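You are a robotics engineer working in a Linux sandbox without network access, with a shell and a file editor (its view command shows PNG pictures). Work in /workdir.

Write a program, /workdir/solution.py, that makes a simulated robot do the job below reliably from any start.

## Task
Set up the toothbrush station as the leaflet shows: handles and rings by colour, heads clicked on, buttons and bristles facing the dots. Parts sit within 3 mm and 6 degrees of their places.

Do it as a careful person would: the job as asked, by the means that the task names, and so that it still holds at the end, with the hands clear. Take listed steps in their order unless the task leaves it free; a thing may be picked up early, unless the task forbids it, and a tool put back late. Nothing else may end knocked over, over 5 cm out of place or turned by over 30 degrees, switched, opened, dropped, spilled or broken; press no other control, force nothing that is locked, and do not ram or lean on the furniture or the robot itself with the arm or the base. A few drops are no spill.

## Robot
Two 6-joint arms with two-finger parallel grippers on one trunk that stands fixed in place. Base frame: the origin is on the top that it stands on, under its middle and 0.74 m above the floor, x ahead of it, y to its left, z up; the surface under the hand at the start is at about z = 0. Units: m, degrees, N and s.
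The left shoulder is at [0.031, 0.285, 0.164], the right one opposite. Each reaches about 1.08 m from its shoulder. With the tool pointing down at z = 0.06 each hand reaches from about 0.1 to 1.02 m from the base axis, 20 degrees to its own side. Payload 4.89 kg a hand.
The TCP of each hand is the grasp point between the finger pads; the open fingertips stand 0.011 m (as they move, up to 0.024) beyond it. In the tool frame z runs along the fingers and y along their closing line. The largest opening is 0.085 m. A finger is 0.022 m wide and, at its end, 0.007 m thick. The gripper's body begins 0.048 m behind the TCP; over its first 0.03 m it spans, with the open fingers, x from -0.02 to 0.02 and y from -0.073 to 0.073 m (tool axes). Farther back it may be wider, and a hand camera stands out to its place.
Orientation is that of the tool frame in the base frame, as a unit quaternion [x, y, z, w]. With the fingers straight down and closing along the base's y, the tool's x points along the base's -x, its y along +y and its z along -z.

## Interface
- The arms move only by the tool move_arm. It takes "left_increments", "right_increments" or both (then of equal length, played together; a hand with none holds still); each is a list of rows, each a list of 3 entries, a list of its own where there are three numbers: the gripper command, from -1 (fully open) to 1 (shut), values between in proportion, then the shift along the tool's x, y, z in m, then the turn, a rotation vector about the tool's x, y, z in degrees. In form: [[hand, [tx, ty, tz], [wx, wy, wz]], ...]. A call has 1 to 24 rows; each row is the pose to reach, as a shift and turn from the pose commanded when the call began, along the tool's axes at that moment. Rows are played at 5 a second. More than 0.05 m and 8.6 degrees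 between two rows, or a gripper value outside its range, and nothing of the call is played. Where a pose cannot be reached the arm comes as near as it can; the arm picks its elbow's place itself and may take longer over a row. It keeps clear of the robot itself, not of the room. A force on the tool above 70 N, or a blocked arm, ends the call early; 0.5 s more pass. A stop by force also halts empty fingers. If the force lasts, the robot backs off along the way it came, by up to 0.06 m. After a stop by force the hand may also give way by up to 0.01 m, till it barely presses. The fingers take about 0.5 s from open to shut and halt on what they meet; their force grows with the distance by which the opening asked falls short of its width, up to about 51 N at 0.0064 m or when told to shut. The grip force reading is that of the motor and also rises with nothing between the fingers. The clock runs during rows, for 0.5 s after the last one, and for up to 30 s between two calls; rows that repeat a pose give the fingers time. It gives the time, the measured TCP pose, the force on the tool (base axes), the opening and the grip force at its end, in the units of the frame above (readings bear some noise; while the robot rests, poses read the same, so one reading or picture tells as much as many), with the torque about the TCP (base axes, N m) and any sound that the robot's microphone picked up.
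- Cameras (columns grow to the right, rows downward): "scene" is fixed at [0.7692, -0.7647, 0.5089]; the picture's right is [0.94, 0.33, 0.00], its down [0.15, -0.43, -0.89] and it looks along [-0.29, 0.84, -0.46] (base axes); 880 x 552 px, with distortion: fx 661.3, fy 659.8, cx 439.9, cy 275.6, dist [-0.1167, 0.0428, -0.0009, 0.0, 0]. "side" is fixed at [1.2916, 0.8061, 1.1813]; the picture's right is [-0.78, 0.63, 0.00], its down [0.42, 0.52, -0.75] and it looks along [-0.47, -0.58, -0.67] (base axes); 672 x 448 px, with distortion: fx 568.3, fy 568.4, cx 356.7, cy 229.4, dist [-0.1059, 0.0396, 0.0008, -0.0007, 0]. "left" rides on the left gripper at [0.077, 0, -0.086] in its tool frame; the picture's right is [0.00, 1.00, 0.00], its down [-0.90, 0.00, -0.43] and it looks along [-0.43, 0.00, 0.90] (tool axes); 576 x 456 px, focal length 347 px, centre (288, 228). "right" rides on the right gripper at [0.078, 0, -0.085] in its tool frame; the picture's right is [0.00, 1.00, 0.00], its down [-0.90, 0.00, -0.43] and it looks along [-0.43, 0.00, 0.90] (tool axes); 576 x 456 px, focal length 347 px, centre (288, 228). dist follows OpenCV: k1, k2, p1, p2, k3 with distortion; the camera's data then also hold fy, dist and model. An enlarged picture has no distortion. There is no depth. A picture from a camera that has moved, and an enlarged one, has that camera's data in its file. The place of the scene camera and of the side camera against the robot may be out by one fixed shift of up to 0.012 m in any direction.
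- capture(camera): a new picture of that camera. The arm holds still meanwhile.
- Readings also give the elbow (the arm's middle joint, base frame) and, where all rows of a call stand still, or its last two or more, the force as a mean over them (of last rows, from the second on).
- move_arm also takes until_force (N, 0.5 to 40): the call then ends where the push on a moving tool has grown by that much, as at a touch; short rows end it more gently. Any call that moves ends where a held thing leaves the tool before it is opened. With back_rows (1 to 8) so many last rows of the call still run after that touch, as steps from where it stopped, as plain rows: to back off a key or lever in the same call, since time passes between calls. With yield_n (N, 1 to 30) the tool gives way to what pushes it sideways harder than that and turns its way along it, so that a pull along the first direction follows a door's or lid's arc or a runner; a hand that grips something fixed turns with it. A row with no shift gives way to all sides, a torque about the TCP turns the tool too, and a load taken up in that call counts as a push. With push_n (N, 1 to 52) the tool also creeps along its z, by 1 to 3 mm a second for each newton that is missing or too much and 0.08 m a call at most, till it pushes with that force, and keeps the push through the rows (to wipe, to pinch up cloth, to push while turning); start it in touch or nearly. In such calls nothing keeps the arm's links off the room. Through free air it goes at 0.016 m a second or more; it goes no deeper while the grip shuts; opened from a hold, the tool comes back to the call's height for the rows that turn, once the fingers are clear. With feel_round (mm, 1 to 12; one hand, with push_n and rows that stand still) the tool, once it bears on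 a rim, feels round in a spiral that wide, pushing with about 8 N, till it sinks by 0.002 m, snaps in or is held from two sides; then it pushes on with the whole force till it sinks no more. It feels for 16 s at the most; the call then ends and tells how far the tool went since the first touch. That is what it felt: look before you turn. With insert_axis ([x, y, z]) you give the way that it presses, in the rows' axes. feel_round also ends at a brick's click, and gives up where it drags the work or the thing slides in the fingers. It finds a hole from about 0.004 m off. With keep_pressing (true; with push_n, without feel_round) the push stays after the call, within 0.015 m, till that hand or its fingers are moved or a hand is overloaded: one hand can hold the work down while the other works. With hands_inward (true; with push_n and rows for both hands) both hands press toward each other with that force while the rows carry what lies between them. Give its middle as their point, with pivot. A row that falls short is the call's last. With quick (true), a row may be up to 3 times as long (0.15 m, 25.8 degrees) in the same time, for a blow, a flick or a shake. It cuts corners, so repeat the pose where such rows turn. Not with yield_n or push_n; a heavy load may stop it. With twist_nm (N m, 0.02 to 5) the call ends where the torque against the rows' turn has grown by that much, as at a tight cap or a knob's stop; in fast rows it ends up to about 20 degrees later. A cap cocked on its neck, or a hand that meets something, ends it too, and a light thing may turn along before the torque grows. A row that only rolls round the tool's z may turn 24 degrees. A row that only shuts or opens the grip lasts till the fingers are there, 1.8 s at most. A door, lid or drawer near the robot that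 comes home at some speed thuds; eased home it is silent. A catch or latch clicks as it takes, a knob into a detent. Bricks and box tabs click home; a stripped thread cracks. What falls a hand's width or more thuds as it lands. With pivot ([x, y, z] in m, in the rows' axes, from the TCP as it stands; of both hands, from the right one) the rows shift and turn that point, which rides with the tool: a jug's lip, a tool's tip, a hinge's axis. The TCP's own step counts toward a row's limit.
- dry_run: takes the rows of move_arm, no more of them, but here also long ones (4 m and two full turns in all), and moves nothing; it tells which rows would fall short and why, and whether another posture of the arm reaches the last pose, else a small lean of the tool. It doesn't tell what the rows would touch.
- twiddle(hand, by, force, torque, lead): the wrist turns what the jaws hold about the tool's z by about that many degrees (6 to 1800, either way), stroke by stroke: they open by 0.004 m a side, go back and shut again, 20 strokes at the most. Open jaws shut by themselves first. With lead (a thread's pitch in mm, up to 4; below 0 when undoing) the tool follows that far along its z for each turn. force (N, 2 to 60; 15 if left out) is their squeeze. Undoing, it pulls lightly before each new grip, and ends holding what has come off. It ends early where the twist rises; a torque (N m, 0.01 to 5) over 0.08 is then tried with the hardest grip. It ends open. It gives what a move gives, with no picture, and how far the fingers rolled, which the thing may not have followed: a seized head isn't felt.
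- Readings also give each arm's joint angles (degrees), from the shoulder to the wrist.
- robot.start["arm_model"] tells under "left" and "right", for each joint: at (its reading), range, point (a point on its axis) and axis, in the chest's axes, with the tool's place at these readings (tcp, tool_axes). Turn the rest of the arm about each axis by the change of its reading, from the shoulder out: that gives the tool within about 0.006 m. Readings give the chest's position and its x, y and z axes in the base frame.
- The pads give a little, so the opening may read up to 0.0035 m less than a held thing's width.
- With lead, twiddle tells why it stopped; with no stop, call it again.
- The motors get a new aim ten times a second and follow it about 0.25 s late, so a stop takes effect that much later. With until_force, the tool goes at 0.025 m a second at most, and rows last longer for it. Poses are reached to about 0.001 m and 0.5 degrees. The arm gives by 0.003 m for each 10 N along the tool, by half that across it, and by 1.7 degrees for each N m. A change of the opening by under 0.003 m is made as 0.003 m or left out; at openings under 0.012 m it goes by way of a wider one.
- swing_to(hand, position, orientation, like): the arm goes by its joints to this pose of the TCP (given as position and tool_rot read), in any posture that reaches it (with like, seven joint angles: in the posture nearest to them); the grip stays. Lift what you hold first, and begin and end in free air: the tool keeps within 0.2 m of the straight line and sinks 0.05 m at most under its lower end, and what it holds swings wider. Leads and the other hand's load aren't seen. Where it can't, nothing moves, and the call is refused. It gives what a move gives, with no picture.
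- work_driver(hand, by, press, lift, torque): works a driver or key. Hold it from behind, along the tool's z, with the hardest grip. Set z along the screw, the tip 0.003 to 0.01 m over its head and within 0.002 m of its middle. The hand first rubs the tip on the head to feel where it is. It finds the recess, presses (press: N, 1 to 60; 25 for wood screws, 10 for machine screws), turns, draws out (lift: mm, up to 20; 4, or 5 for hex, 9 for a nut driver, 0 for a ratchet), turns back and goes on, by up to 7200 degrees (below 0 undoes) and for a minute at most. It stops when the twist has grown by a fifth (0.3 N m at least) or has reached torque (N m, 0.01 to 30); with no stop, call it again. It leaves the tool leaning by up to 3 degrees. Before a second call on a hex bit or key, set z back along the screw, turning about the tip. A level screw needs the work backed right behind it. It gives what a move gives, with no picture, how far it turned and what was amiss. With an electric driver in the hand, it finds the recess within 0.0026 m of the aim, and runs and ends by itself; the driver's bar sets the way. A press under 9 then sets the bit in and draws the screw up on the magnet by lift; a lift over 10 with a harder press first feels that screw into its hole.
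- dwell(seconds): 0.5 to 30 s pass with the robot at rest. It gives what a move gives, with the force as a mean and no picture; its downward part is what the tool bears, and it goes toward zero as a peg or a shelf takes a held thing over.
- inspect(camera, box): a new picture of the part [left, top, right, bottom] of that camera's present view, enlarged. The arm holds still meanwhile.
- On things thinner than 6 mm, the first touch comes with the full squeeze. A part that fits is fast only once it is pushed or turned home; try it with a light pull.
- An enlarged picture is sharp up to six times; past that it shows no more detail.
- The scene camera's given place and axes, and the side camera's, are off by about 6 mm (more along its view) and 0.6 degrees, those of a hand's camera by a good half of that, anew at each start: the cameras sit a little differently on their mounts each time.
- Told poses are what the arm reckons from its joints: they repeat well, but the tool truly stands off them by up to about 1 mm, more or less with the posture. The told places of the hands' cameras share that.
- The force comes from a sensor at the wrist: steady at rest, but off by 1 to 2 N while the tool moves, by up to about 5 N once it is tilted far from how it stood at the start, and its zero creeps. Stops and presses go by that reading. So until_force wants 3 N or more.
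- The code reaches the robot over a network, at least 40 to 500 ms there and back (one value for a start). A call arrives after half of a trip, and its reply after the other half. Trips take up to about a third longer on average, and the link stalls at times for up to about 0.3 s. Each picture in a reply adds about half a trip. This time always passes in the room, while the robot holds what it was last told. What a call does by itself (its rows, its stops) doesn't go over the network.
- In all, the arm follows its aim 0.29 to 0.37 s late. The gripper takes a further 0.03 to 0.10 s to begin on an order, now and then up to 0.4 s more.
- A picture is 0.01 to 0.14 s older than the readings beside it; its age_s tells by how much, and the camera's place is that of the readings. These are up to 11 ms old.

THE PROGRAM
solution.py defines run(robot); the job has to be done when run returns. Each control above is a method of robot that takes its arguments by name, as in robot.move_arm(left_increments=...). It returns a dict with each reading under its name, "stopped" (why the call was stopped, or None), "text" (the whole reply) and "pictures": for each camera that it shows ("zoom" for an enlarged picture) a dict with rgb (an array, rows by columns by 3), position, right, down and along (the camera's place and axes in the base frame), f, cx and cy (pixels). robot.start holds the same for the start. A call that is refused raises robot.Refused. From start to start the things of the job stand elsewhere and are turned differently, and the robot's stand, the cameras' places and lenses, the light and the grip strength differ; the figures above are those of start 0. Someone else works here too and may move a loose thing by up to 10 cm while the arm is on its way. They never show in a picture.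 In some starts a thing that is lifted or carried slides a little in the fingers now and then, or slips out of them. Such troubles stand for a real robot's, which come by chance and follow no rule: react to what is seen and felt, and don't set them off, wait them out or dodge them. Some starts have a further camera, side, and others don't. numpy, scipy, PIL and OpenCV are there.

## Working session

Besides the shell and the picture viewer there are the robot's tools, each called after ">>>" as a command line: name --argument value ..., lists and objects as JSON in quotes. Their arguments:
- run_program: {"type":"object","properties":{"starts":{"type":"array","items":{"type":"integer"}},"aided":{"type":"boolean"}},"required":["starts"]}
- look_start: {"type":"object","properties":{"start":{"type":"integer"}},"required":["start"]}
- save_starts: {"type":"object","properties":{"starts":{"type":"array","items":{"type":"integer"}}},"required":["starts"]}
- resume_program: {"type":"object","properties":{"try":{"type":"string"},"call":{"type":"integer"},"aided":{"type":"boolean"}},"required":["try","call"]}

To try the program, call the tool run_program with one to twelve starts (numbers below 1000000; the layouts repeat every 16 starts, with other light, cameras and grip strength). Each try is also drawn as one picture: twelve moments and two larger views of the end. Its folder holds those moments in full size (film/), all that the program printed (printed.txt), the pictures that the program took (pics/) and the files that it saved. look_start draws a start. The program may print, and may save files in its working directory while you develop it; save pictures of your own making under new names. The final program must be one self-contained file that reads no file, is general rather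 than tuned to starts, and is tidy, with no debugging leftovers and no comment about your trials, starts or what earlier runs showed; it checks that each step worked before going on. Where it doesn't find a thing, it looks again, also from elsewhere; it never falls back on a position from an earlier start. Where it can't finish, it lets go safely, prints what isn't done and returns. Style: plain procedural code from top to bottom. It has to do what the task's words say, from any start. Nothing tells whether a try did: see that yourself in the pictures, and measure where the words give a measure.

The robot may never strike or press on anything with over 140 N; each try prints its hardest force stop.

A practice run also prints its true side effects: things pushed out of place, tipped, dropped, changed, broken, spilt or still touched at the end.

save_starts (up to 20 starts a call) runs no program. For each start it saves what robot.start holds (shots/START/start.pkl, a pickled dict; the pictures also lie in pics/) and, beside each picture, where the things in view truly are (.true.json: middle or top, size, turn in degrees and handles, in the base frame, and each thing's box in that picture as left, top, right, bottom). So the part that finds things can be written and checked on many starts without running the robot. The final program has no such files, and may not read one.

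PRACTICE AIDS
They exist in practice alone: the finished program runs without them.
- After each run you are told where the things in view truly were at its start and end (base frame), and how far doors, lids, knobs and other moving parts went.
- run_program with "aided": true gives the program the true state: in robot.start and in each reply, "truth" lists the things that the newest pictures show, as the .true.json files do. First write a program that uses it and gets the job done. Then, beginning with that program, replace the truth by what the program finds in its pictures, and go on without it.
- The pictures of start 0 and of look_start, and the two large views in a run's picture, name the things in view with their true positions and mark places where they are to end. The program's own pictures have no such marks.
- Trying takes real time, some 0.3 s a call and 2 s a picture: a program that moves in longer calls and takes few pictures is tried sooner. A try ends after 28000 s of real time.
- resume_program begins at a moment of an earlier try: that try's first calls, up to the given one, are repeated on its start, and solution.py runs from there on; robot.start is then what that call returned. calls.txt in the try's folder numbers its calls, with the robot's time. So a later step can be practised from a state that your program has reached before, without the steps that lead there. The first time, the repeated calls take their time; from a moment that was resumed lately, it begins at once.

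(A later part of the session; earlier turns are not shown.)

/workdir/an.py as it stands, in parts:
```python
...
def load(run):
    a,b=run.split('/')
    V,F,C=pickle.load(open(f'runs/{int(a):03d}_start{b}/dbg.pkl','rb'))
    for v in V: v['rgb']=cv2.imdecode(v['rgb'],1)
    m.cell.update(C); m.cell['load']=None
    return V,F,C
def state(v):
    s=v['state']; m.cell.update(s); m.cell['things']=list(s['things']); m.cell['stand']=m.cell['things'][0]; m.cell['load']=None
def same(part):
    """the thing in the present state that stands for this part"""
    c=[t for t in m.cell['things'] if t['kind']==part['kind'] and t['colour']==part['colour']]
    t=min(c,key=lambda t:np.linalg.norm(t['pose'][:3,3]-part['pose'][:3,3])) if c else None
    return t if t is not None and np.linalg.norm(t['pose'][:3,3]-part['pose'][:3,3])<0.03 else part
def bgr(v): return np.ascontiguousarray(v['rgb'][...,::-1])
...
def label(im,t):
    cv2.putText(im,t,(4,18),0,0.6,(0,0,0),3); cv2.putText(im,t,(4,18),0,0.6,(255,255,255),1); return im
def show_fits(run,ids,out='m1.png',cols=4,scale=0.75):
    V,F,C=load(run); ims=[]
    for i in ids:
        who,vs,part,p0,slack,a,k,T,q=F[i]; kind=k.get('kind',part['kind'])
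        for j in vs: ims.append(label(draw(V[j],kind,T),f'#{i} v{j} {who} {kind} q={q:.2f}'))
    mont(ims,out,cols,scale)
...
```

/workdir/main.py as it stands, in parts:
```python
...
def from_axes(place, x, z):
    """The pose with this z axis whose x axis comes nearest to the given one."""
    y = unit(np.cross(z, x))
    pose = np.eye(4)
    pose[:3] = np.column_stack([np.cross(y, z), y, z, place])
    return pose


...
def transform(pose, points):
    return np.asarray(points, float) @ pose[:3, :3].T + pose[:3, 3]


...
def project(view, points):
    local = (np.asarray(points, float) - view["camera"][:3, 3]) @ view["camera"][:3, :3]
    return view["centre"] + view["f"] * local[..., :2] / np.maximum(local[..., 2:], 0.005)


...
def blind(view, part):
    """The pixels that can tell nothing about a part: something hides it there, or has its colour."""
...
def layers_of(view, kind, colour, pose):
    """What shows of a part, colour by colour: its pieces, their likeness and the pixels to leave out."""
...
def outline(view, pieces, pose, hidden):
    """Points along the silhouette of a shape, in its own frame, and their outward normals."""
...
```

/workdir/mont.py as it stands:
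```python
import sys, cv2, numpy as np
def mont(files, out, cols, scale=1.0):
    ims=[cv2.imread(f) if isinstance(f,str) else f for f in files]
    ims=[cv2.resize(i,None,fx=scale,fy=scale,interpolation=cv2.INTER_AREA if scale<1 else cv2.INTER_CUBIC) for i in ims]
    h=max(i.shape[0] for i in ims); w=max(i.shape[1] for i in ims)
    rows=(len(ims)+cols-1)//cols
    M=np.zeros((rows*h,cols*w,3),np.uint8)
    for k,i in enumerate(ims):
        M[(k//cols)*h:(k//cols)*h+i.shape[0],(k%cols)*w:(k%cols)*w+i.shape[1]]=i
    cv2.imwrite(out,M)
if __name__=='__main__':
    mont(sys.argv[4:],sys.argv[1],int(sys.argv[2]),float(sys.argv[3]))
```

```bash
cd /workdir; f=runs/012_start3/dbg.txt; n=$(grep -n "do_step ring 3 0" $f | cut -d: -f1); sed -n "$n,+62p" $f | grep -v explain | cut -c1-210; grep -n "find_handle\|button_angle v" $f | sed -n 9,30p | cut -c1-200
```

```text
> do_step ring 3 0 cpu 17
> pick cpu 17
> choose_grip cpu 17
< choose_grip [0.0 -0.0 25.9] yaw -0.0 tilt 180.0
  t690 [ 459.1 -136.3  280. ] lean 0 roll 8 sw 20 F[0.8, 0.4, -0.9] w34.4  
  t695 [391.8 -96.1  62. ] lean 0 roll -63 sw 28 F[0.9, 0.9, 0.9] w34.4  
  fit#164 pick v[48] ring purple q=0.93 [391.3 -95.0 14.0] yaw -89.0 tilt 0.0 d=[-0.9 -0.9 -0. ] r=[0. 0. 0.] | err [-0.7  1.   0. ] dyaw -90.0 tilt 0
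  t696 [391.4 -94.7  62.3] lean 0 roll -64 sw 28 F[0.6, 0.6, -0.1] w34.4  
  t699 [391.7 -94.8  39.7] lean 0 roll -63 sw 28 F[1.3, 1.0, -0.1] w34.4 {'until_force': 6} 
  t700 [391.1 -95.4  39.9] lean 0 roll -64 sw 28 F[1.2, 1.4, -0.2] w34.4  
  t702 [391.6 -94.7  39.7] lean 0 roll -63 sw 28 F[1.2, 0.2, -0.4] w34.4  
  t703 [391.1 -95.2  39.7] lean 0 roll -63 sw 28 F[1.4, 0.7, -0.2] w34.4  
  t704 [391.1 -95.2  39.7] lean 0 roll -63 sw 28 F[0.5, 0.4, -0.4] w18.8  
  t706 [391.  -95.4  79.4] lean 0 roll -63 sw 28 F[0.8, 0.6, -1.0] w17.6  
  fit#165 check_hold v[49] ring purple q=0.92 [390.1 -94.7 53.7] yaw -89.0 tilt 0.8 d=[ 0.  -1.   0.2] r=[ 0.1  0.6 -0. ] | err [-1.   1.3 -0.3] dyaw -67.0 tilt 0
  fit#166 check_hold v[49] ring purple q=0.92 [390.0 -94.6 53.5] yaw -89.0 tilt 0.2 d=[-0.1 -1.   0. ] r=[-0. -0. -0.] | err [-1.   1.4 -0.5] dyaw -67.0 tilt 0
> fit_on 3 cpu 17
> choose_turn 3 ring cpu 17
< choose_turn -90
  t710 [456.5 -32.6 119.4] lean 0 roll -61 sw 30 F[0.8, -0.1, -0.8] w17.6  
  t713 [531.6 -31.4 215.6] lean 0 roll -64 sw 27 F[1.0, 0.3, -0.2] w17.6  
  fit#167 check_hold v[50] ring purple q=0.93 [530.6 -30.8 189.7] yaw -89.5 tilt 1.1 d=[-0.2  0.  -0.2] r=[ 0.1  1.2 -0. ] | err [-0.4  1.1 -0.3] dyaw -67.5 tilt 1
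  fit#168 check_hold v[50] ring purple q=0.94 [530.6 -31.0 189.8] yaw -89.5 tilt 0.1 d=[0. 0. 0.] r=[ 0.  0. -0.] | err [-0.4  1.  -0.2] dyaw -67.5 tilt 1
  fit#169 find_handle v[50] handle purple q=0.93 [530.0 -29.1 24.0] yaw 1.1 tilt 0.4 d=[-0.   1.5  0. ] r=[ 0.  -0.3 -0. ] | err [-0.2  1.4 -0.5] dyaw -1.9 tilt 0
> goes_on cpu 18
  t716 [531.2 -30.3 187.9] lean 0 roll -64 sw 27 F[0.9, 0.5, -0.2] w17.6 {'until_force': 5} 
  t718 [531.2 -30.3 187.8] lean 0 roll -64 sw 27 F[1.0, 0.3, -0.6] w17.6  
  t719 [530.4 -30.  187.6] lean 0 roll -64 sw 27 F[0.9, 0.5, -0.2] w17.6  
  t722 [530.6 -29.5 174.2] lean 0 roll -64 sw 27 F[1.0, 0.4, 0.3] w17.6 {'until_force': 4} ['stopped in row 10 (right hand): the force on the tool changed by as mu']
< goes_on True
  t724 [530.6 -29.5 174.2] lean 0 roll -64 sw 27 F[0.9, 0.5, -0.4] w32.8  
  t726 [530.3 -29.8 280.1] lean 0 roll -64 sw 27 F[0.7, 0.6, -1.1] w32.8  
> finish_ring 3 cpu 18
  t730 [608.3 -47.9 280.7] lean 0 roll -173 sw 23 F[0.3, 0.8, -0.6] w32.8  
  fit#170 find_handle v[51] ringed purple q=0.83 [530.0 -30.4 24.0] yaw 1.1 tilt 0.3 d=[-0.  -1.4  0. ] r=[-0.1 -0.  -0. ] | err [-0.2  0.2 -0.5] dyaw -1.9 tilt 0
< finish_ring False
!! FAIL do_step it didn't stay in its place
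> let_go cpu 18
  t732 [608.5 -47.6 321.3] lean 0 roll -173 sw 23 F[0.5, 0.5, -0.9] w32.8  
> do_step ring 3 1 cpu 18
> survey ring purple cpu 18
  t738 [477.9  92.9 330. ] lean 0 roll 8 sw 39 F[0.9, 0.2, -0.4] w85.2  
  t740 [454.1 117.9 329.9] lean 0 roll 41 sw 42 F[1.0, -0.1, 0.2] w85.2  
  t742 [456.6  -1.2 329.8] lean 0 roll 32 sw 33 F[1.2, 0.6, -0.5] w85.2  
  t745 [ 458.7 -121.8  329.9] lean 0 roll 20 sw 21 F[0.1, 1.1, -0.7] w85.2  
  t748 [ 460.  -241.9  329.7] lean 0 roll 5 sw 6 F[0.7, 0.6, -0.6] w85.2  
  t750 [ 459.3 -341.1  330.4] lean 0 roll -24 sw -8 F[1.1, 0.9, -0.2] w85.2  
> stand_from_dots cpu 18
< stand_from_dots [532.0 -120.8 24.0] yaw 0.7 tilt 0.0
203:  fit#104 find_handle v[25] handle yellow q=1.00 [532.0 -89.7 24.0] yaw 1.0 tilt 0.1 d=[0.5 0.4 0. ] r=[0.1 0.  0. ] | err [-0.   0.1 -0.5] dyaw -0.0 tilt 0
205:  fit#105 button_angle v[25] button yellow q=0.00 [532.0 -89.7 22.0] yaw 0.9 tilt 0.1 d=[-0. -0.  0.] r=[ 0. -0.  0.] | err [-0.   0.1 -2.5] dyaw -0.1 tilt 0
219:  fit#106 find_handle v[26] handle yellow q=0.90 [531.5 -90.9 24.0] yaw 1.0 tilt 0.2 d=[-0.5 -1.2  0. ] r=[0.1 0.  0. ] | err [-0.5 -0.1 -0.5] dyaw -89.0 tilt 0
221:  fit#107 button_angle v[26] button yellow q=0.57 [531.5 -90.9 24.2] yaw 85.3 tilt 0.2 d=[-0.   0.  -1.8] r=[ 0.   0.  17.8] | err [-0.5 -0.1 -0.3] dyaw -4.7 tilt 0
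236:  fit#108 find_handle v[27] handle yellow q=1.00 [530.7 -91.0 24.0] yaw 1.0 tilt 0.2 d=[-0.7 -0.1  0. ] r=[ 0. -0. -0.] | err [-0.2 -0.3 -0.5] dyaw -5.0 tilt 0
238:  fit#109 button_angle v[27] button yellow q=0.71 [530.7 -91.0 21.7] yaw 5.0 tilt 0.2 d=[ 0.   0.  -0.3] r=[ 0.   0.  -0.2] | err [-0.2 -0.3 -2.8] dyaw -1.0 tilt 0
253:  fit#110 find_handle v[28] handle yellow q=1.00 [530.6 -91.2 24.0] yaw 1.0 tilt 0.2 d=[-0.2 -0.2  0. ] r=[0. 0. 0.] | err [-0.4 -0.5 -0.5] dyaw -0.0 tilt 0
255:  fit#111 button_angle v[28] button yellow q=0.73 [530.6 -91.2 21.8] yaw 0.3 tilt 0.2 d=[-0.   0.  -0.2] r=[-0.  -0.   0.8] | err [-0.4 -0.5 -2.7] dyaw -0.7 tilt 0
303:  fit#127 find_handle v[33] handle pink q=1.00 [533.0 -149.9 24.0] yaw 0.9 tilt 0.2 d=[ 0.5 -0.3  0. ] r=[ 0.2 -0.   0. ] | err [ 0.  -0.2 -0.5] dyaw 159.9 tilt 0
305:  fit#128 button_angle v[33] button pink q=0.24 [533.0 -149.9 21.6] yaw -72.5 tilt 0.2 d=[ 0.  -0.  -0.4] r=[-0.   0.  -7.8] | err [ 0.  -0.2 -2.9] dyaw 86.5 tilt 0
319:  fit#129 find_handle v[34] handle pink q=0.90 [532.8 -150.3 24.0] yaw 0.9 tilt 0.2 d=[-0.2 -0.3  0. ] r=[ 0.  0. -0.] | err [-0.2  0.5 -0.5] dyaw 69.9 tilt 0
321:  fit#130 button_angle v[34] button pink q=0.24 [532.8 -150.3 22.9] yaw -67.6 tilt 0.2 d=[ 0.   0.  -3.1] r=[-0.   0.  -6.8] | err [-0.2  0.5 -1.6] dyaw 1.4 tilt 0
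331:  fit#131 find_handle v[35] handle pink q=1.00 [532.5 -150.0 24.0] yaw 0.9 tilt 0.2 d=[-0.2  0.2  0. ] r=[ 0. -0.  0.] | err [ 0.5 -0.3 -0.5] dyaw -20.1 tilt 0
333:  fit#132 button_angle v[35] button pink q=0.72 [532.6 -150.0 21.5] yaw 21.9 tilt 0.2 d=[-0.  -0.  -0.5] r=[-0.   0.   0.5] | err [ 0.5 -0.3 -3. ] dyaw 0.9 tilt 0
344:  fit#133 find_handle v[36] handle pink q=1.00 [531.7 -150.0 24.0] yaw 0.9 tilt 0.2 d=[-0.9  0.   0. ] r=[ 0. -0.  0.] | err [-0.4 -0.3 -0.5] dyaw 0.9 tilt 0
346:  fit#134 button_angle v[36] button pink q=0.71 [531.7 -150.0 21.9] yaw -0.8 tilt 0.2 d=[ 0.   0.  -0.1] r=[ 0.  -0.  -1.9] | err [-0.4 -0.3 -2.6] dyaw -0.8 tilt 0
391:  fit#150 find_handle v[41] handle teal q=0.95 [533.6 -210.4 24.0] yaw 0.9 tilt 0.3 d=[ 0.1 -0.3  0. ] r=[ 0.3  0.  -0. ] | err [-0.3  0.2 -0.5] dyaw 125.9 tilt 0
393:  fit#151 button_angle v[41] button teal q=0.23 [533.6 -210.4 21.7] yaw 84.5 tilt 0.3 d=[ 0.   0.  -0.3] r=[-0.  -0.  17.6] | err [-0.3  0.2 -2.8] dyaw -150.5 tilt 0
409:  fit#152 find_handle v[42] handle teal q=0.94 [533.6 -210.4 24.0] yaw 0.9 tilt 0.4 d=[-0.  -0.1  0. ] r=[ 0. -0.  0.] | err [-0.4  0.1 -0.5] dyaw 34.9 tilt 0
411:  fit#153 button_angle v[42] button teal q=0.31 [533.6 -210.4 22.5] yaw -34.4 tilt 0.4 d=[ 0.  -0.  -3.5] r=[ 0.  -0.  -7.4] | err [-0.4  0.1 -2. ] dyaw -0.4 tilt 0
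423:  fit#154 find_handle v[43] handle teal q=0.92 [533.8 -210.5 24.0] yaw 0.9 tilt 0.4 d=[ 0.2 -0.1  0. ] r=[ 0. -0.  0.] | err [-0.2 -0.  -0.5] dyaw -55.1 tilt 0
425:  fit#155 button_angle v[43] button teal q=0.24 [533.8 -210.5 23.1] yaw 53.7 tilt 0.4 d=[ 0.  -0.  -2.9] r=[-0.  -0.  10.5] | err [-0.2  0.  -1.4] dyaw -2.3 tilt 0
```

```bash
cd /workdir; python3 -c "
import an
an.show_fits('12/3',[67,74,81,82,84,86,88,97],scale=0.8)"
```

```text
(no output)
```

View /workdir/m1.png

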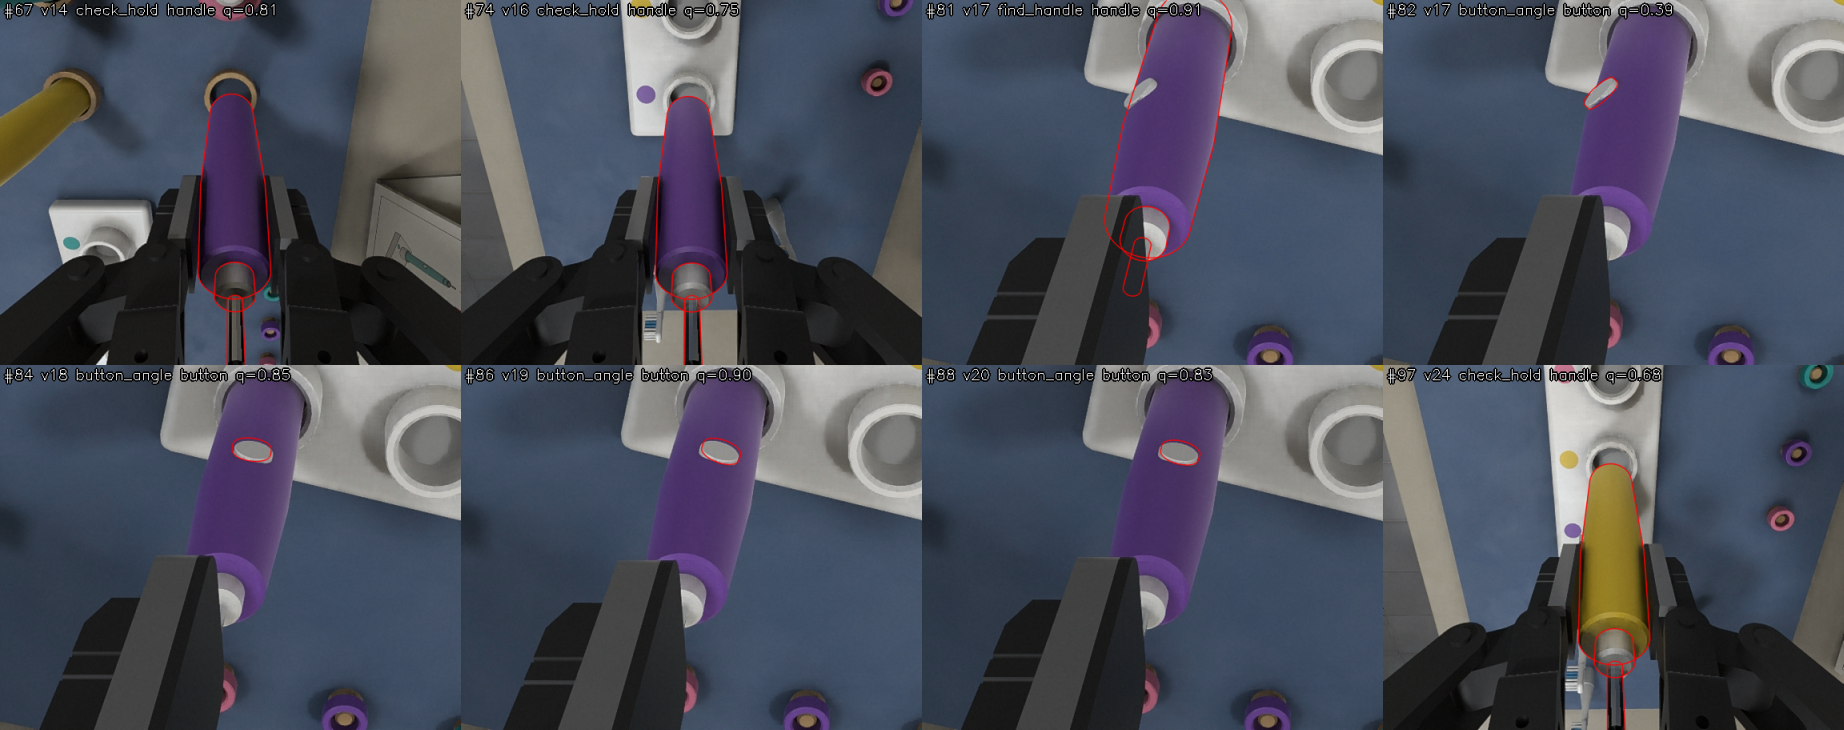

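```bash
cd /workdir; python3 - <<'EOF'
import an, cv2, numpy as np, main as m
from mont import mont
V,F,C=an.load('12/3')
ims=[]
for i in (84,86,88,105,109,111,132,134):
    who,vs,part,p0,slack,a,k,T,q=F[i]; v=V[vs[0]]
    c=m.project(v,m.transform(T,[(0.014,0,0.075)]))[0]
    s=6; x0,y0=int(c[0]-40),int(c[1]-30)
    im=cv2.resize(an.bgr(v)[y0:y0+60,x0:x0+80],None,fx=s,fy=s,interpolation=cv2.INTER_CUBIC)
    h=cv2.convexHull(((m.project(v,m.transform(T,m.BUTTON))-(x0,y0)+0.5)*s-0.5).astype(np.float32))
    cv2.polylines(im,[np.round(h).astype(np.int32)],True,(0,0,255),1)
    ims.append(an.label(im,f'#{i} q{q:.2f}'))
mont(ims,'m1.png',4,1)
print([(v['id'],v['who']) for v in V if v['who'] in('front_view',)][:60])
EOF
grep -n "finish_head" -A 8 runs/012_start3/dbg.txt | head -40 | cut -c1-210; grep -n "do_step head 3 0" -A 50 runs/012_start3/dbg.txt | cut -c1-210
```

```text
[(17, 'front_view'), (18, 'front_view'), (19, 'front_view'), (20, 'front_view'), (25, 'front_view'), (26, 'front_view'), (27, 'front_view'), (28, 'front_view'), (33, 'front_view'), (34, 'front_view'), (35, 'front_view'), (36, 'front_view'), (41, 'front_view'), (42, 'front_view'), (43, 'front_view'), (44, 'front_view'), (45, 'front_view'), (46, 'front_view'), (47, 'front_view'), (51, 'front_view'), (72, 'front_view'), (73, 'front_view'), (74, 'front_view'), (75, 'front_view'), (79, 'front_view'), (100, 'front_view'), (101, 'front_view'), (105, 'front_view'), (126, 'front_view'), (127, 'front_view'), (128, 'front_view'), (129, 'front_view'), (130, 'front_view'), (131, 'front_view'), (132, 'front_view'), (133, 'front_view'), (154, 'front_view'), (155, 'front_view'), (156, 'front_view'), (157, 'front_view'), (158, 'front_view'), (159, 'front_view'), (160, 'front_view'), (161, 'front_view'), (165, 'front_view'),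 (186, 'front_view'), (187, 'front_view'), (188, 'front_view'), (189, 'front_view'), (190, 'front_view'), (194, 'front_view'), (200, 'front_view'), (201, 'front_view'), (234, 'front_view'), (255, 'front_view'), (276, 'front_view'), (297, 'front_view'), (318, 'front_view'), (339, 'front_view'), (360, 'front_view')]
1207:> finish_head 3 cpu 50
1208-  t1770 [608.3 -49.2 340.8] lean 0 roll -174 sw 22 F[-0.1, 1.2, -0.5] w29.6  
1209:  fit#481 finish_head v[194] head white q=1.00 [530.4 -30.3 157.5] yaw 1.2 tilt 0.0 d=[0.  0.2 0.5] r=[0.  0.  0.4] | err [-0.6 -0.3 -1. ] dyaw -0.8 tilt 0
1210:  fit#482 finish_head v[194] head white q=0.96 [530.4 -30.3 163.0] yaw -2.3 tilt 0.0 d=[0.  0.2 0. ] r=[ 0.  -0.  -3.1] | err [-0.6 -0.4  4.5] dyaw -4.3 tilt 0
1211:  fit#483 finish_head v[194] head white q=0.96 [530.4 -30.3 168.9] yaw -2.5 tilt 0.0 d=[ 0.   0.2 -0.1] r=[ 0.  -0.  -3.3] | err [-0.6 -0.4 10.4] dyaw -4.5 tilt 0
1212:< finish_head False
1213-!! FAIL do_step it didn't stay in its place
1214-> let_go cpu 50
1215-  t1772 [608.3 -49.4 381. ] lean 0 roll -174 sw 22 F[0.0, 1.1, -1.6] w29.6  
1216-> do_step head 3 1 cpu 50
1217-> survey head white cpu 50
1218-  t1778 [472.4  99.4 380.8] lean 0 roll 16 sw 40 F[0.8, -0.1, -0.3] w85.2  
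1219-  t1780 [455.  118.4 329.9] lean 0 roll 41 sw 42 F[0.9, 0.5, 0.4] w85.2  
1220-  t1782 [456.1  -1.  329.7] lean 0 roll 32 sw 33 F[0.4, 1.4, -0.3] w85.2  
--
1233:> finish_head 3 cpu 53
1234-  t1799 [597.2 -73.8 340.3] lean 0 roll -161 sw 21 F[0.4, 0.7, -0.3] w85.2  
1235-  t1800 [609.1 -49.3 339.9] lean 0 roll -173 sw 22 F[0.1, -0.1, -1.3] w85.2  
1236:  fit#498 finish_head v[200] head white q=0.77 [530.4 -29.9 157.7] yaw 2.4 tilt 0.3 d=[0.  0.6 0.7] r=[0.3 0.  1.7] | err [-0.6 -0.1 -0.8] dyaw 0.4 tilt 0
1237:  fit#499 finish_head v[200] head white q=0.77 [530.4 -29.9 157.8] yaw 2.3 tilt 0.3 d=[ 0.1  0.6 -5.2] r=[0.3 0.  1.7] | err [-0.6 -0.1 -0.7] dyaw 0.3 tilt 0
1238:  fit#500 finish_head v[200] head white q=0.49 [530.3 -30.0 165.0] yaw 3.5 tilt 0.1 d=[-0.1  0.5 -4. ] r=[0.1 0.  2.9] | err [-0.7  0.1  6.5] dyaw 1.5 tilt 0
1239-> regrip 3 head cpu 53
1240-  t1803 [531.1 -30.4 275.3] lean 0 roll -155 sw 27 F[0.3, 0.1, -0.4] w30.4  
1241-  t1806 [530.9 -30.5 235.7] lean 0 roll -155 sw 27 F[0.7, -0.1, -0.1] w30.4 {'until_force': 6} 
1242-  t1807 [530.9 -30.5 235.8] lean 0 roll -155 sw 27 F[0.4, -0.3, -0.1] w30.4  
1243-  t1809 [530.9 -30.5 235.8] lean 0 roll -155 sw 27 F[0.5, 0.0, 0.1] w30.4  
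1244-  t1810 [530.3 -29.9 235.8] lean 0 roll -155 sw 27 F[0.3, 0.6, -0.9] w30.4  
1245-  t1812 [530.3 -30.  235.8] lean 0 roll -155 sw 27 F[0.4, 0.8, -1.0] w30.4  
1246-  t1813 [529.7 -30.1 236. ] lean 0 roll -155 sw 27 F[-0.3, 0.5, 0.2] w10.8  
--
1268:  fit#501 finish_head v[201] head white q=1.00 [530.4 -30.1 155.1] yaw 0.5 tilt 0.0 d=[ 0.   0.4 -1.9] r=[-0.  -0.  -0.2] | err [-1.6 -0.1 -2.4] dyaw -1.5 tilt 1
1269:  fit#502 finish_head v[201] head white q=0.69 [530.4 -30.1 162.9] yaw 2.9 tilt 0.0 d=[ 0.   0.3 -0.1] r=[-0.   0.   2.3] | err [-1.6 -0.   5.4] dyaw 0.9 tilt 1
1270:  fit#503 finish_head v[201] head white q=0.65 [530.4 -30.2 169.2] yaw 1.4 tilt 0.0 d=[0.  0.3 0.2] r=[ 0.  -0.   0.8] | err [-1.6 -0.1 11.7] dyaw -0.6 tilt 1
1271:< finish_head False
1272-> pick cpu 53
1273-> choose_grip cpu 53
1274-< choose_grip [0.0 -0.0 78.0] yaw -0.0 tilt 180.0
1275-  t1847 [554.1  79.3 125.8] lean 0 roll -147 sw 34 F[0.3, 0.6, 0.2] w30.4  
1276-  fit#504 pick v[202] head white q=0.79 [554.3 79.3 8.0] yaw -0.3 tilt 0.0 d=[-0.1 -0.1  0. ] r=[ 0.   0.  -1.9] | err [-0.7  0.3 -0.5] dyaw -1.3 tilt 0
1277-  t1849 [554.1  79.4 126. ] lean 0 roll -145 sw 34 F[0.6, 1.0, -0.2] w30.4  
1167:> do_step head 3 0 cpu 49
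1168-> pick cpu 49
1169-> choose_grip cpu 49
1170-< choose_grip [0.0 -0.0 78.0] yaw -0.0 tilt 180.0
1171-  t1724 [533.3 -75.5 281.4] lean 0 roll 14 sw 23 F[0.2, 0.3, 0.2] w30.0  
1172-  t1730 [454.7  78.1 280.9] lean 0 roll -141 sw 40 F[0.7, 0.5, -0.2] w30.0  
1173-  t1732 [454.6  77.9 125.7] lean 0 roll -141 sw 40 F[0.8, 1.0, 0.7] w30.0  
1174-  fit#471 pick v[191] head white q=0.79 [454.4 77.6 8.0] yaw -0.3 tilt 0.0 d=[-0.3 -0.5  0. ] r=[ 0.   0.  -1.3] | err [ 0.4 -0.4 -0.5] dyaw -1.3 tilt 0
1175-  t1734 [454.2  77.6 125.8] lean 0 roll -140 sw 40 F[0.3, 0.7, 0.2] w30.0  
1176-  t1737 [454.1  77.4  85.7] lean 0 roll -140 sw 40 F[0.9, 0.8, -0.3] w30.0 {'until_force': 6} 
1177-  t1739 [454.1  77.8  86.1] lean 0 roll -140 sw 40 F[0.6, 0.7, -0.5] w11.2  
1178-  t1741 [454.1  77.7 126.4] lean 0 roll -140 sw 40 F[0.8, 0.2, -0.8] w11.2  
1179-  fit#472 check_hold v[192] head white q=0.86 [453.5 77.2 48.2] yaw -0.2 tilt 0.5 d=[-0.5 -0.6  0.2] r=[0.2 0.5 0. ] | err [-0.2 -1.  -0.4] dyaw -1.2 tilt 0
1180-  fit#473 check_hold v[192] head white q=0.57 [452.5 77.2 46.3] yaw -0.2 tilt 6.0 d=[-1.5 -0.5  5.4] r=[ 0.5  6.  -0. ] | err [ 2.5 -1.2 -2.6] dyaw -1.2 tilt 0
1181-  fit#474 check_hold v[192] head white q=0.59 [451.9 77.2 44.9] yaw -0.2 tilt 6.4 d=[-2.1 -0.5 11. ] r=[0.5 6.4 0. ] | err [ 2.1 -1.2 -4. ] dyaw -1.2 tilt 0
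1182-  fit#475 check_hold v[192] head white q=0.73 [453.8 77.1 47.9] yaw -0.2 tilt 0.0 d=[-0.1 -0.6  0. ] r=[0. 0. 0.] | err [-0.2 -1.  -0.6] dyaw -1.2 tilt 0
1183-> fit_on 3 cpu 49
1184-> choose_turn 3 head cpu 49
1185-< choose_turn 0
1186-  t1744 [454.9 -31.3 125.6] lean 0 roll -150 sw 31 F[0.6, 1.6, -0.9] w11.2  
1187-  t1748 [530.7 -30.1 278.5] lean 0 roll -154 sw 27 F[0.0, 1.2, -0.5] w11.2  
1188-  fit#476 check_hold v[193] head white q=0.86 [530.9 -30.6 200.6] yaw 0.9 tilt 1.4 d=[ 0.1 -0.1  0.3] r=[-0.   1.3 -0. ] | err [ 0.9 -0.7 -0. ] dyaw -1.1 tilt 0
1189-  fit#477 check_hold v[193] head white q=0.85 [530.7 -30.7 199.9] yaw 0.9 tilt 1.0 d=[-0.2 -0.1  6.6] r=[-0.   0.9 -0. ] | err [ 0.3 -0.7 -0.6] dyaw -1.1 tilt 0
1190-  fit#478 check_hold v[193] head white q=0.61 [528.8 -30.5 195.7] yaw 1.0 tilt 7.7 d=[-2.1  0.1  9.5] r=[ 0.9  7.5 -0. ] | err [ 2.9 -1.1 -5.4] dyaw -1.0 tilt 0
1191-  fit#479 check_hold v[193] head white q=0.87 [530.9 -30.7 200.3] yaw 0.9 tilt 0.2 d=[ 0.1 -0.1  0. ] r=[-0. -0. -0.] | err [-0.  -0.7 -0.2] dyaw -1.1 tilt 0
1192-  fit#480 find_handle v[193] ringed purple q=0.93 [530.6 -30.1 24.0] yaw 1.1 tilt 0.2 d=[-0.   0.2  0. ] r=[-0.1  0.   0. ] | err [ 0.5 -0.3 -0.5] dyaw 0.1 tilt 0
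1193-> goes_on cpu 50
1194-  t1751 [529.7 -29.4 257.8] lean 0 roll -154 sw 27 F[0.5, 0.5, -0.2] w11.2 {'until_force': 5} 
1195-  t1753 [529.7 -29.5 246.5] lean 0 roll -154 sw 27 F[0.3, 1.1, -1.6] w11.2 {'until_force': 4} ['stopped in row 9 (right hand): the force on the tool changed by as muc']
1196-  t1754 [530.1 -29.4 246.2] lean 1 roll -154 sw 27 F[0.1, 0.4, 3.5] w11.2  
1197-  t1756 [530.7 -29.2 243.2] lean 1 roll -154 sw 27 F[0.4, 0.8, 3.8] w11.2  
1198-  t1757 [530.7 -29.1 241.3] lean 1 roll -154 sw 27 F[0.0, 0.3, 6.9] w11.2  
1199-  t1759 [531.1 -29.2 240.1] lean 1 roll -154 sw 27 F[0.3, 0.5, 10.5] w11.2  
1200-  t1760 [531.1 -29.5 239.1] lean 1 roll -154 sw 27 F[0.5, 0.3, 14.7] w11.2  
1201-  t1762 [531.1 -29.  236.1] lean 1 roll -154 sw 27 F[0.6, 0.8, 14.2] w11.2  ['heard: snap']
1202-  t1763 [530.7 -29.5 236.2] lean 1 roll -154 sw 27 F[0.5, 1.7, 2.2] w10.8  
1203-  t1764 [530.6 -29.5 236.2] lean 1 roll -154 sw 27 F[0.6, 1.1, 0.1] w10.8  
1204-< goes_on True
1205-  t1766 [530.6 -29.5 236.2] lean 1 roll -154 sw 27 F[0.7, 1.2, -0.3] w29.6  
1206-  t1768 [530.4 -29.5 280.7] lean 1 roll -154 sw 27 F[0.9, 0.7, -1.1] w29.6  
1207-> finish_head 3 cpu 50
1208-  t1770 [608.3 -49.2 340.8] lean 0 roll -174 sw 22 F[-0.1, 1.2, -0.5] w29.6  
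1209-  fit#481 finish_head v[194] head white q=1.00 [530.4 -30.3 157.5] yaw 1.2 tilt 0.0 d=[0.  0.2 0.5] r=[0.  0.  0.4] | err [-0.6 -0.3 -1. ] dyaw -0.8 tilt 0
1210-  fit#482 finish_head v[194] head white q=0.96 [530.4 -30.3 163.0] yaw -2.3 tilt 0.0 d=[0.  0.2 0. ] r=[ 0.  -0.  -3.1] | err [-0.6 -0.4  4.5] dyaw -4.3 tilt 0
1211-  fit#483 finish_head v[194] head white q=0.96 [530.4 -30.3 168.9] yaw -2.5 tilt 0.0 d=[ 0.   0.2 -0.1] r=[ 0.  -0.  -3.3] | err [-0.6 -0.4 10.4] dyaw -4.5 tilt 0
1212-< finish_head False
1213-!! FAIL do_step it didn't stay in its place
1214-> let_go cpu 50
1215-  t1772 [608.3 -49.4 381. ] lean 0 roll -174 sw 22 F[0.0, 1.1, -1.6] w29.6  
1216-> do_step head 3 1 cpu 50
1217-> survey head white cpu 50
```

View /workdir/m1.png

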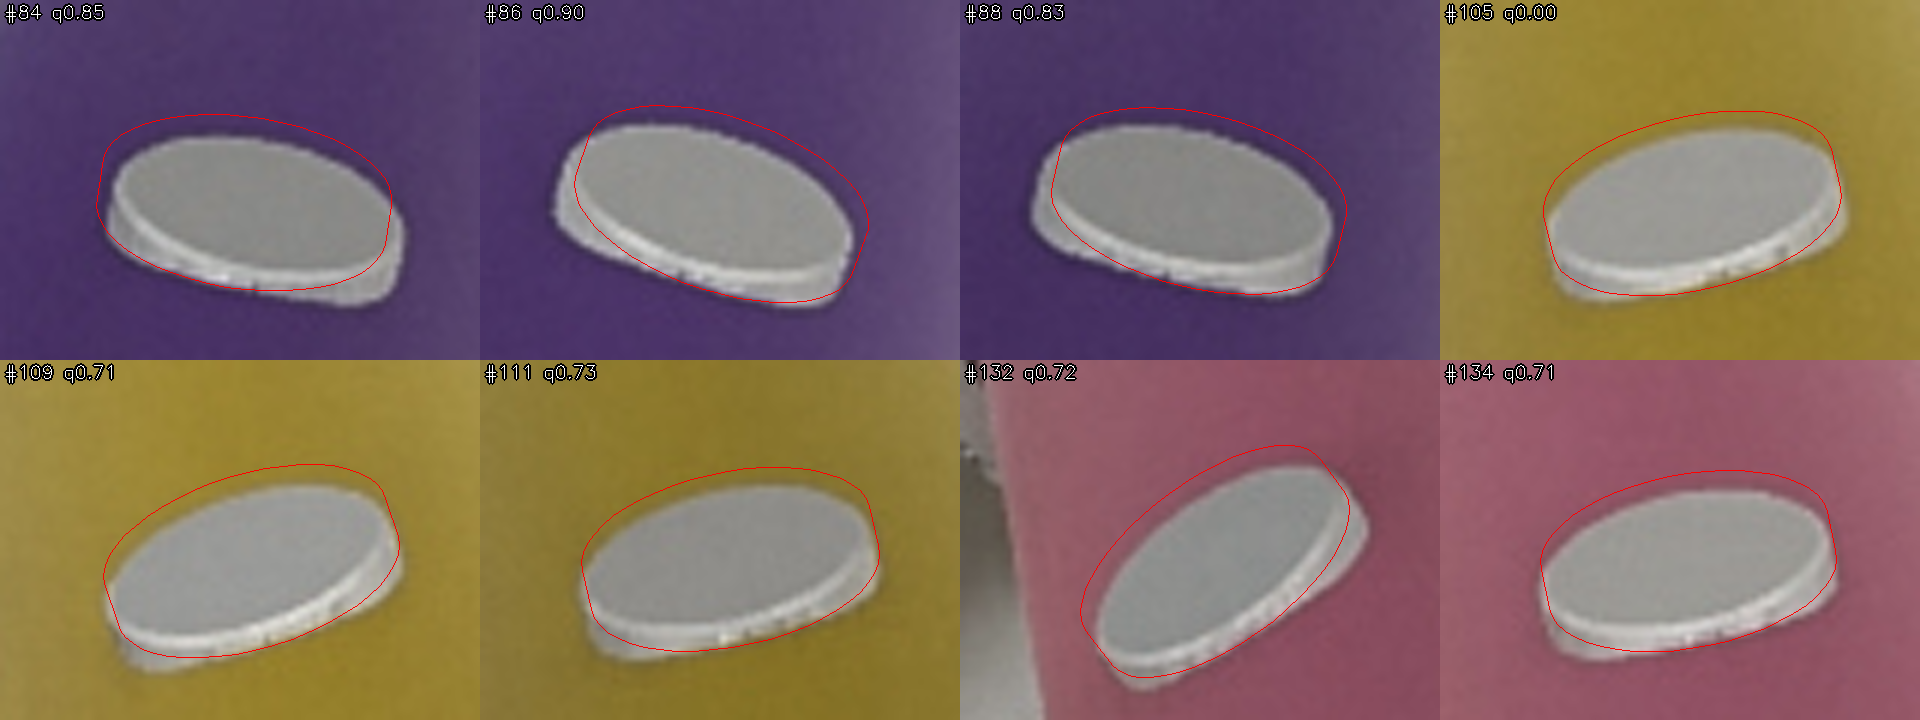

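```bash
cd /workdir; python3 - <<'EOF'
import an, cv2, numpy as np, main as m
from mont import mont
V,F,C=an.load('12/3')
ims=[]
for i in (84,105,111):
    who,vs,part,p0,slack,a,k,T,q=F[i]; v=V[vs[0]]; an.state(v); part=an.same(part)
    mask=m.blind(v,part)
    (pieces,like,hidden),=m.layers_of(v,'button',part['colour'],T)
    pts,n=m.outline(v,pieces,T,mask|hidden)
    print(i,len(pts))
    im=an.bgr(v); im[mask>0]//=2
    for p in m.project(v,m.transform(T,pts)): cv2.circle(im,(int(p[0]),int(p[1])),1,(0,0,255))
    ims+= [im, cv2.cvtColor((like*255).astype(np.uint8),cv2.COLOR_GRAY2BGR)]
mont(ims,'m1.png',6,0.55)
EOF
```

```text
84 20
105 0
111 26
```

View /workdir/m1.png

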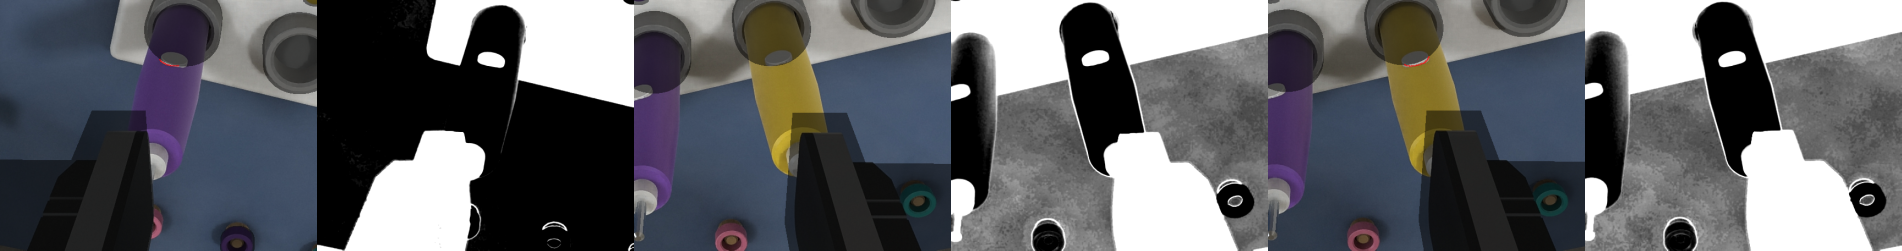

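```bash
cd /workdir; python3 - <<'EOF'
import an, cv2, numpy as np, main as m
from mont import mont
V,F,C=an.load('12/3')
ims=[]
for j in (51,72,100,194,200,193,50,191):
    v=V[j]; an.state(v); im=an.bgr(v)
    if j in (51,72,100):
        h=[f for f in F if f[1]==[j] and f[0]=='find_handle'][0]; T=h[7]
        pose=m.from_axes(T[:3,3],(v['camera']-T)[:3,3],T[:3,2])
        for P,c in ((m.COLLAR_WALL,(0,0,255)),(m.OVER_RING,(0,255,0))):
            for p in m.project(v,m.transform(pose,P)): cv2.circle(im,(int(p[0]),int(p[1])),1,c)
    ims.append(an.label(im,f'v{j}'))
mont(ims,'m1.png',4,0.8)
EOF
```

```text
(no output)
```

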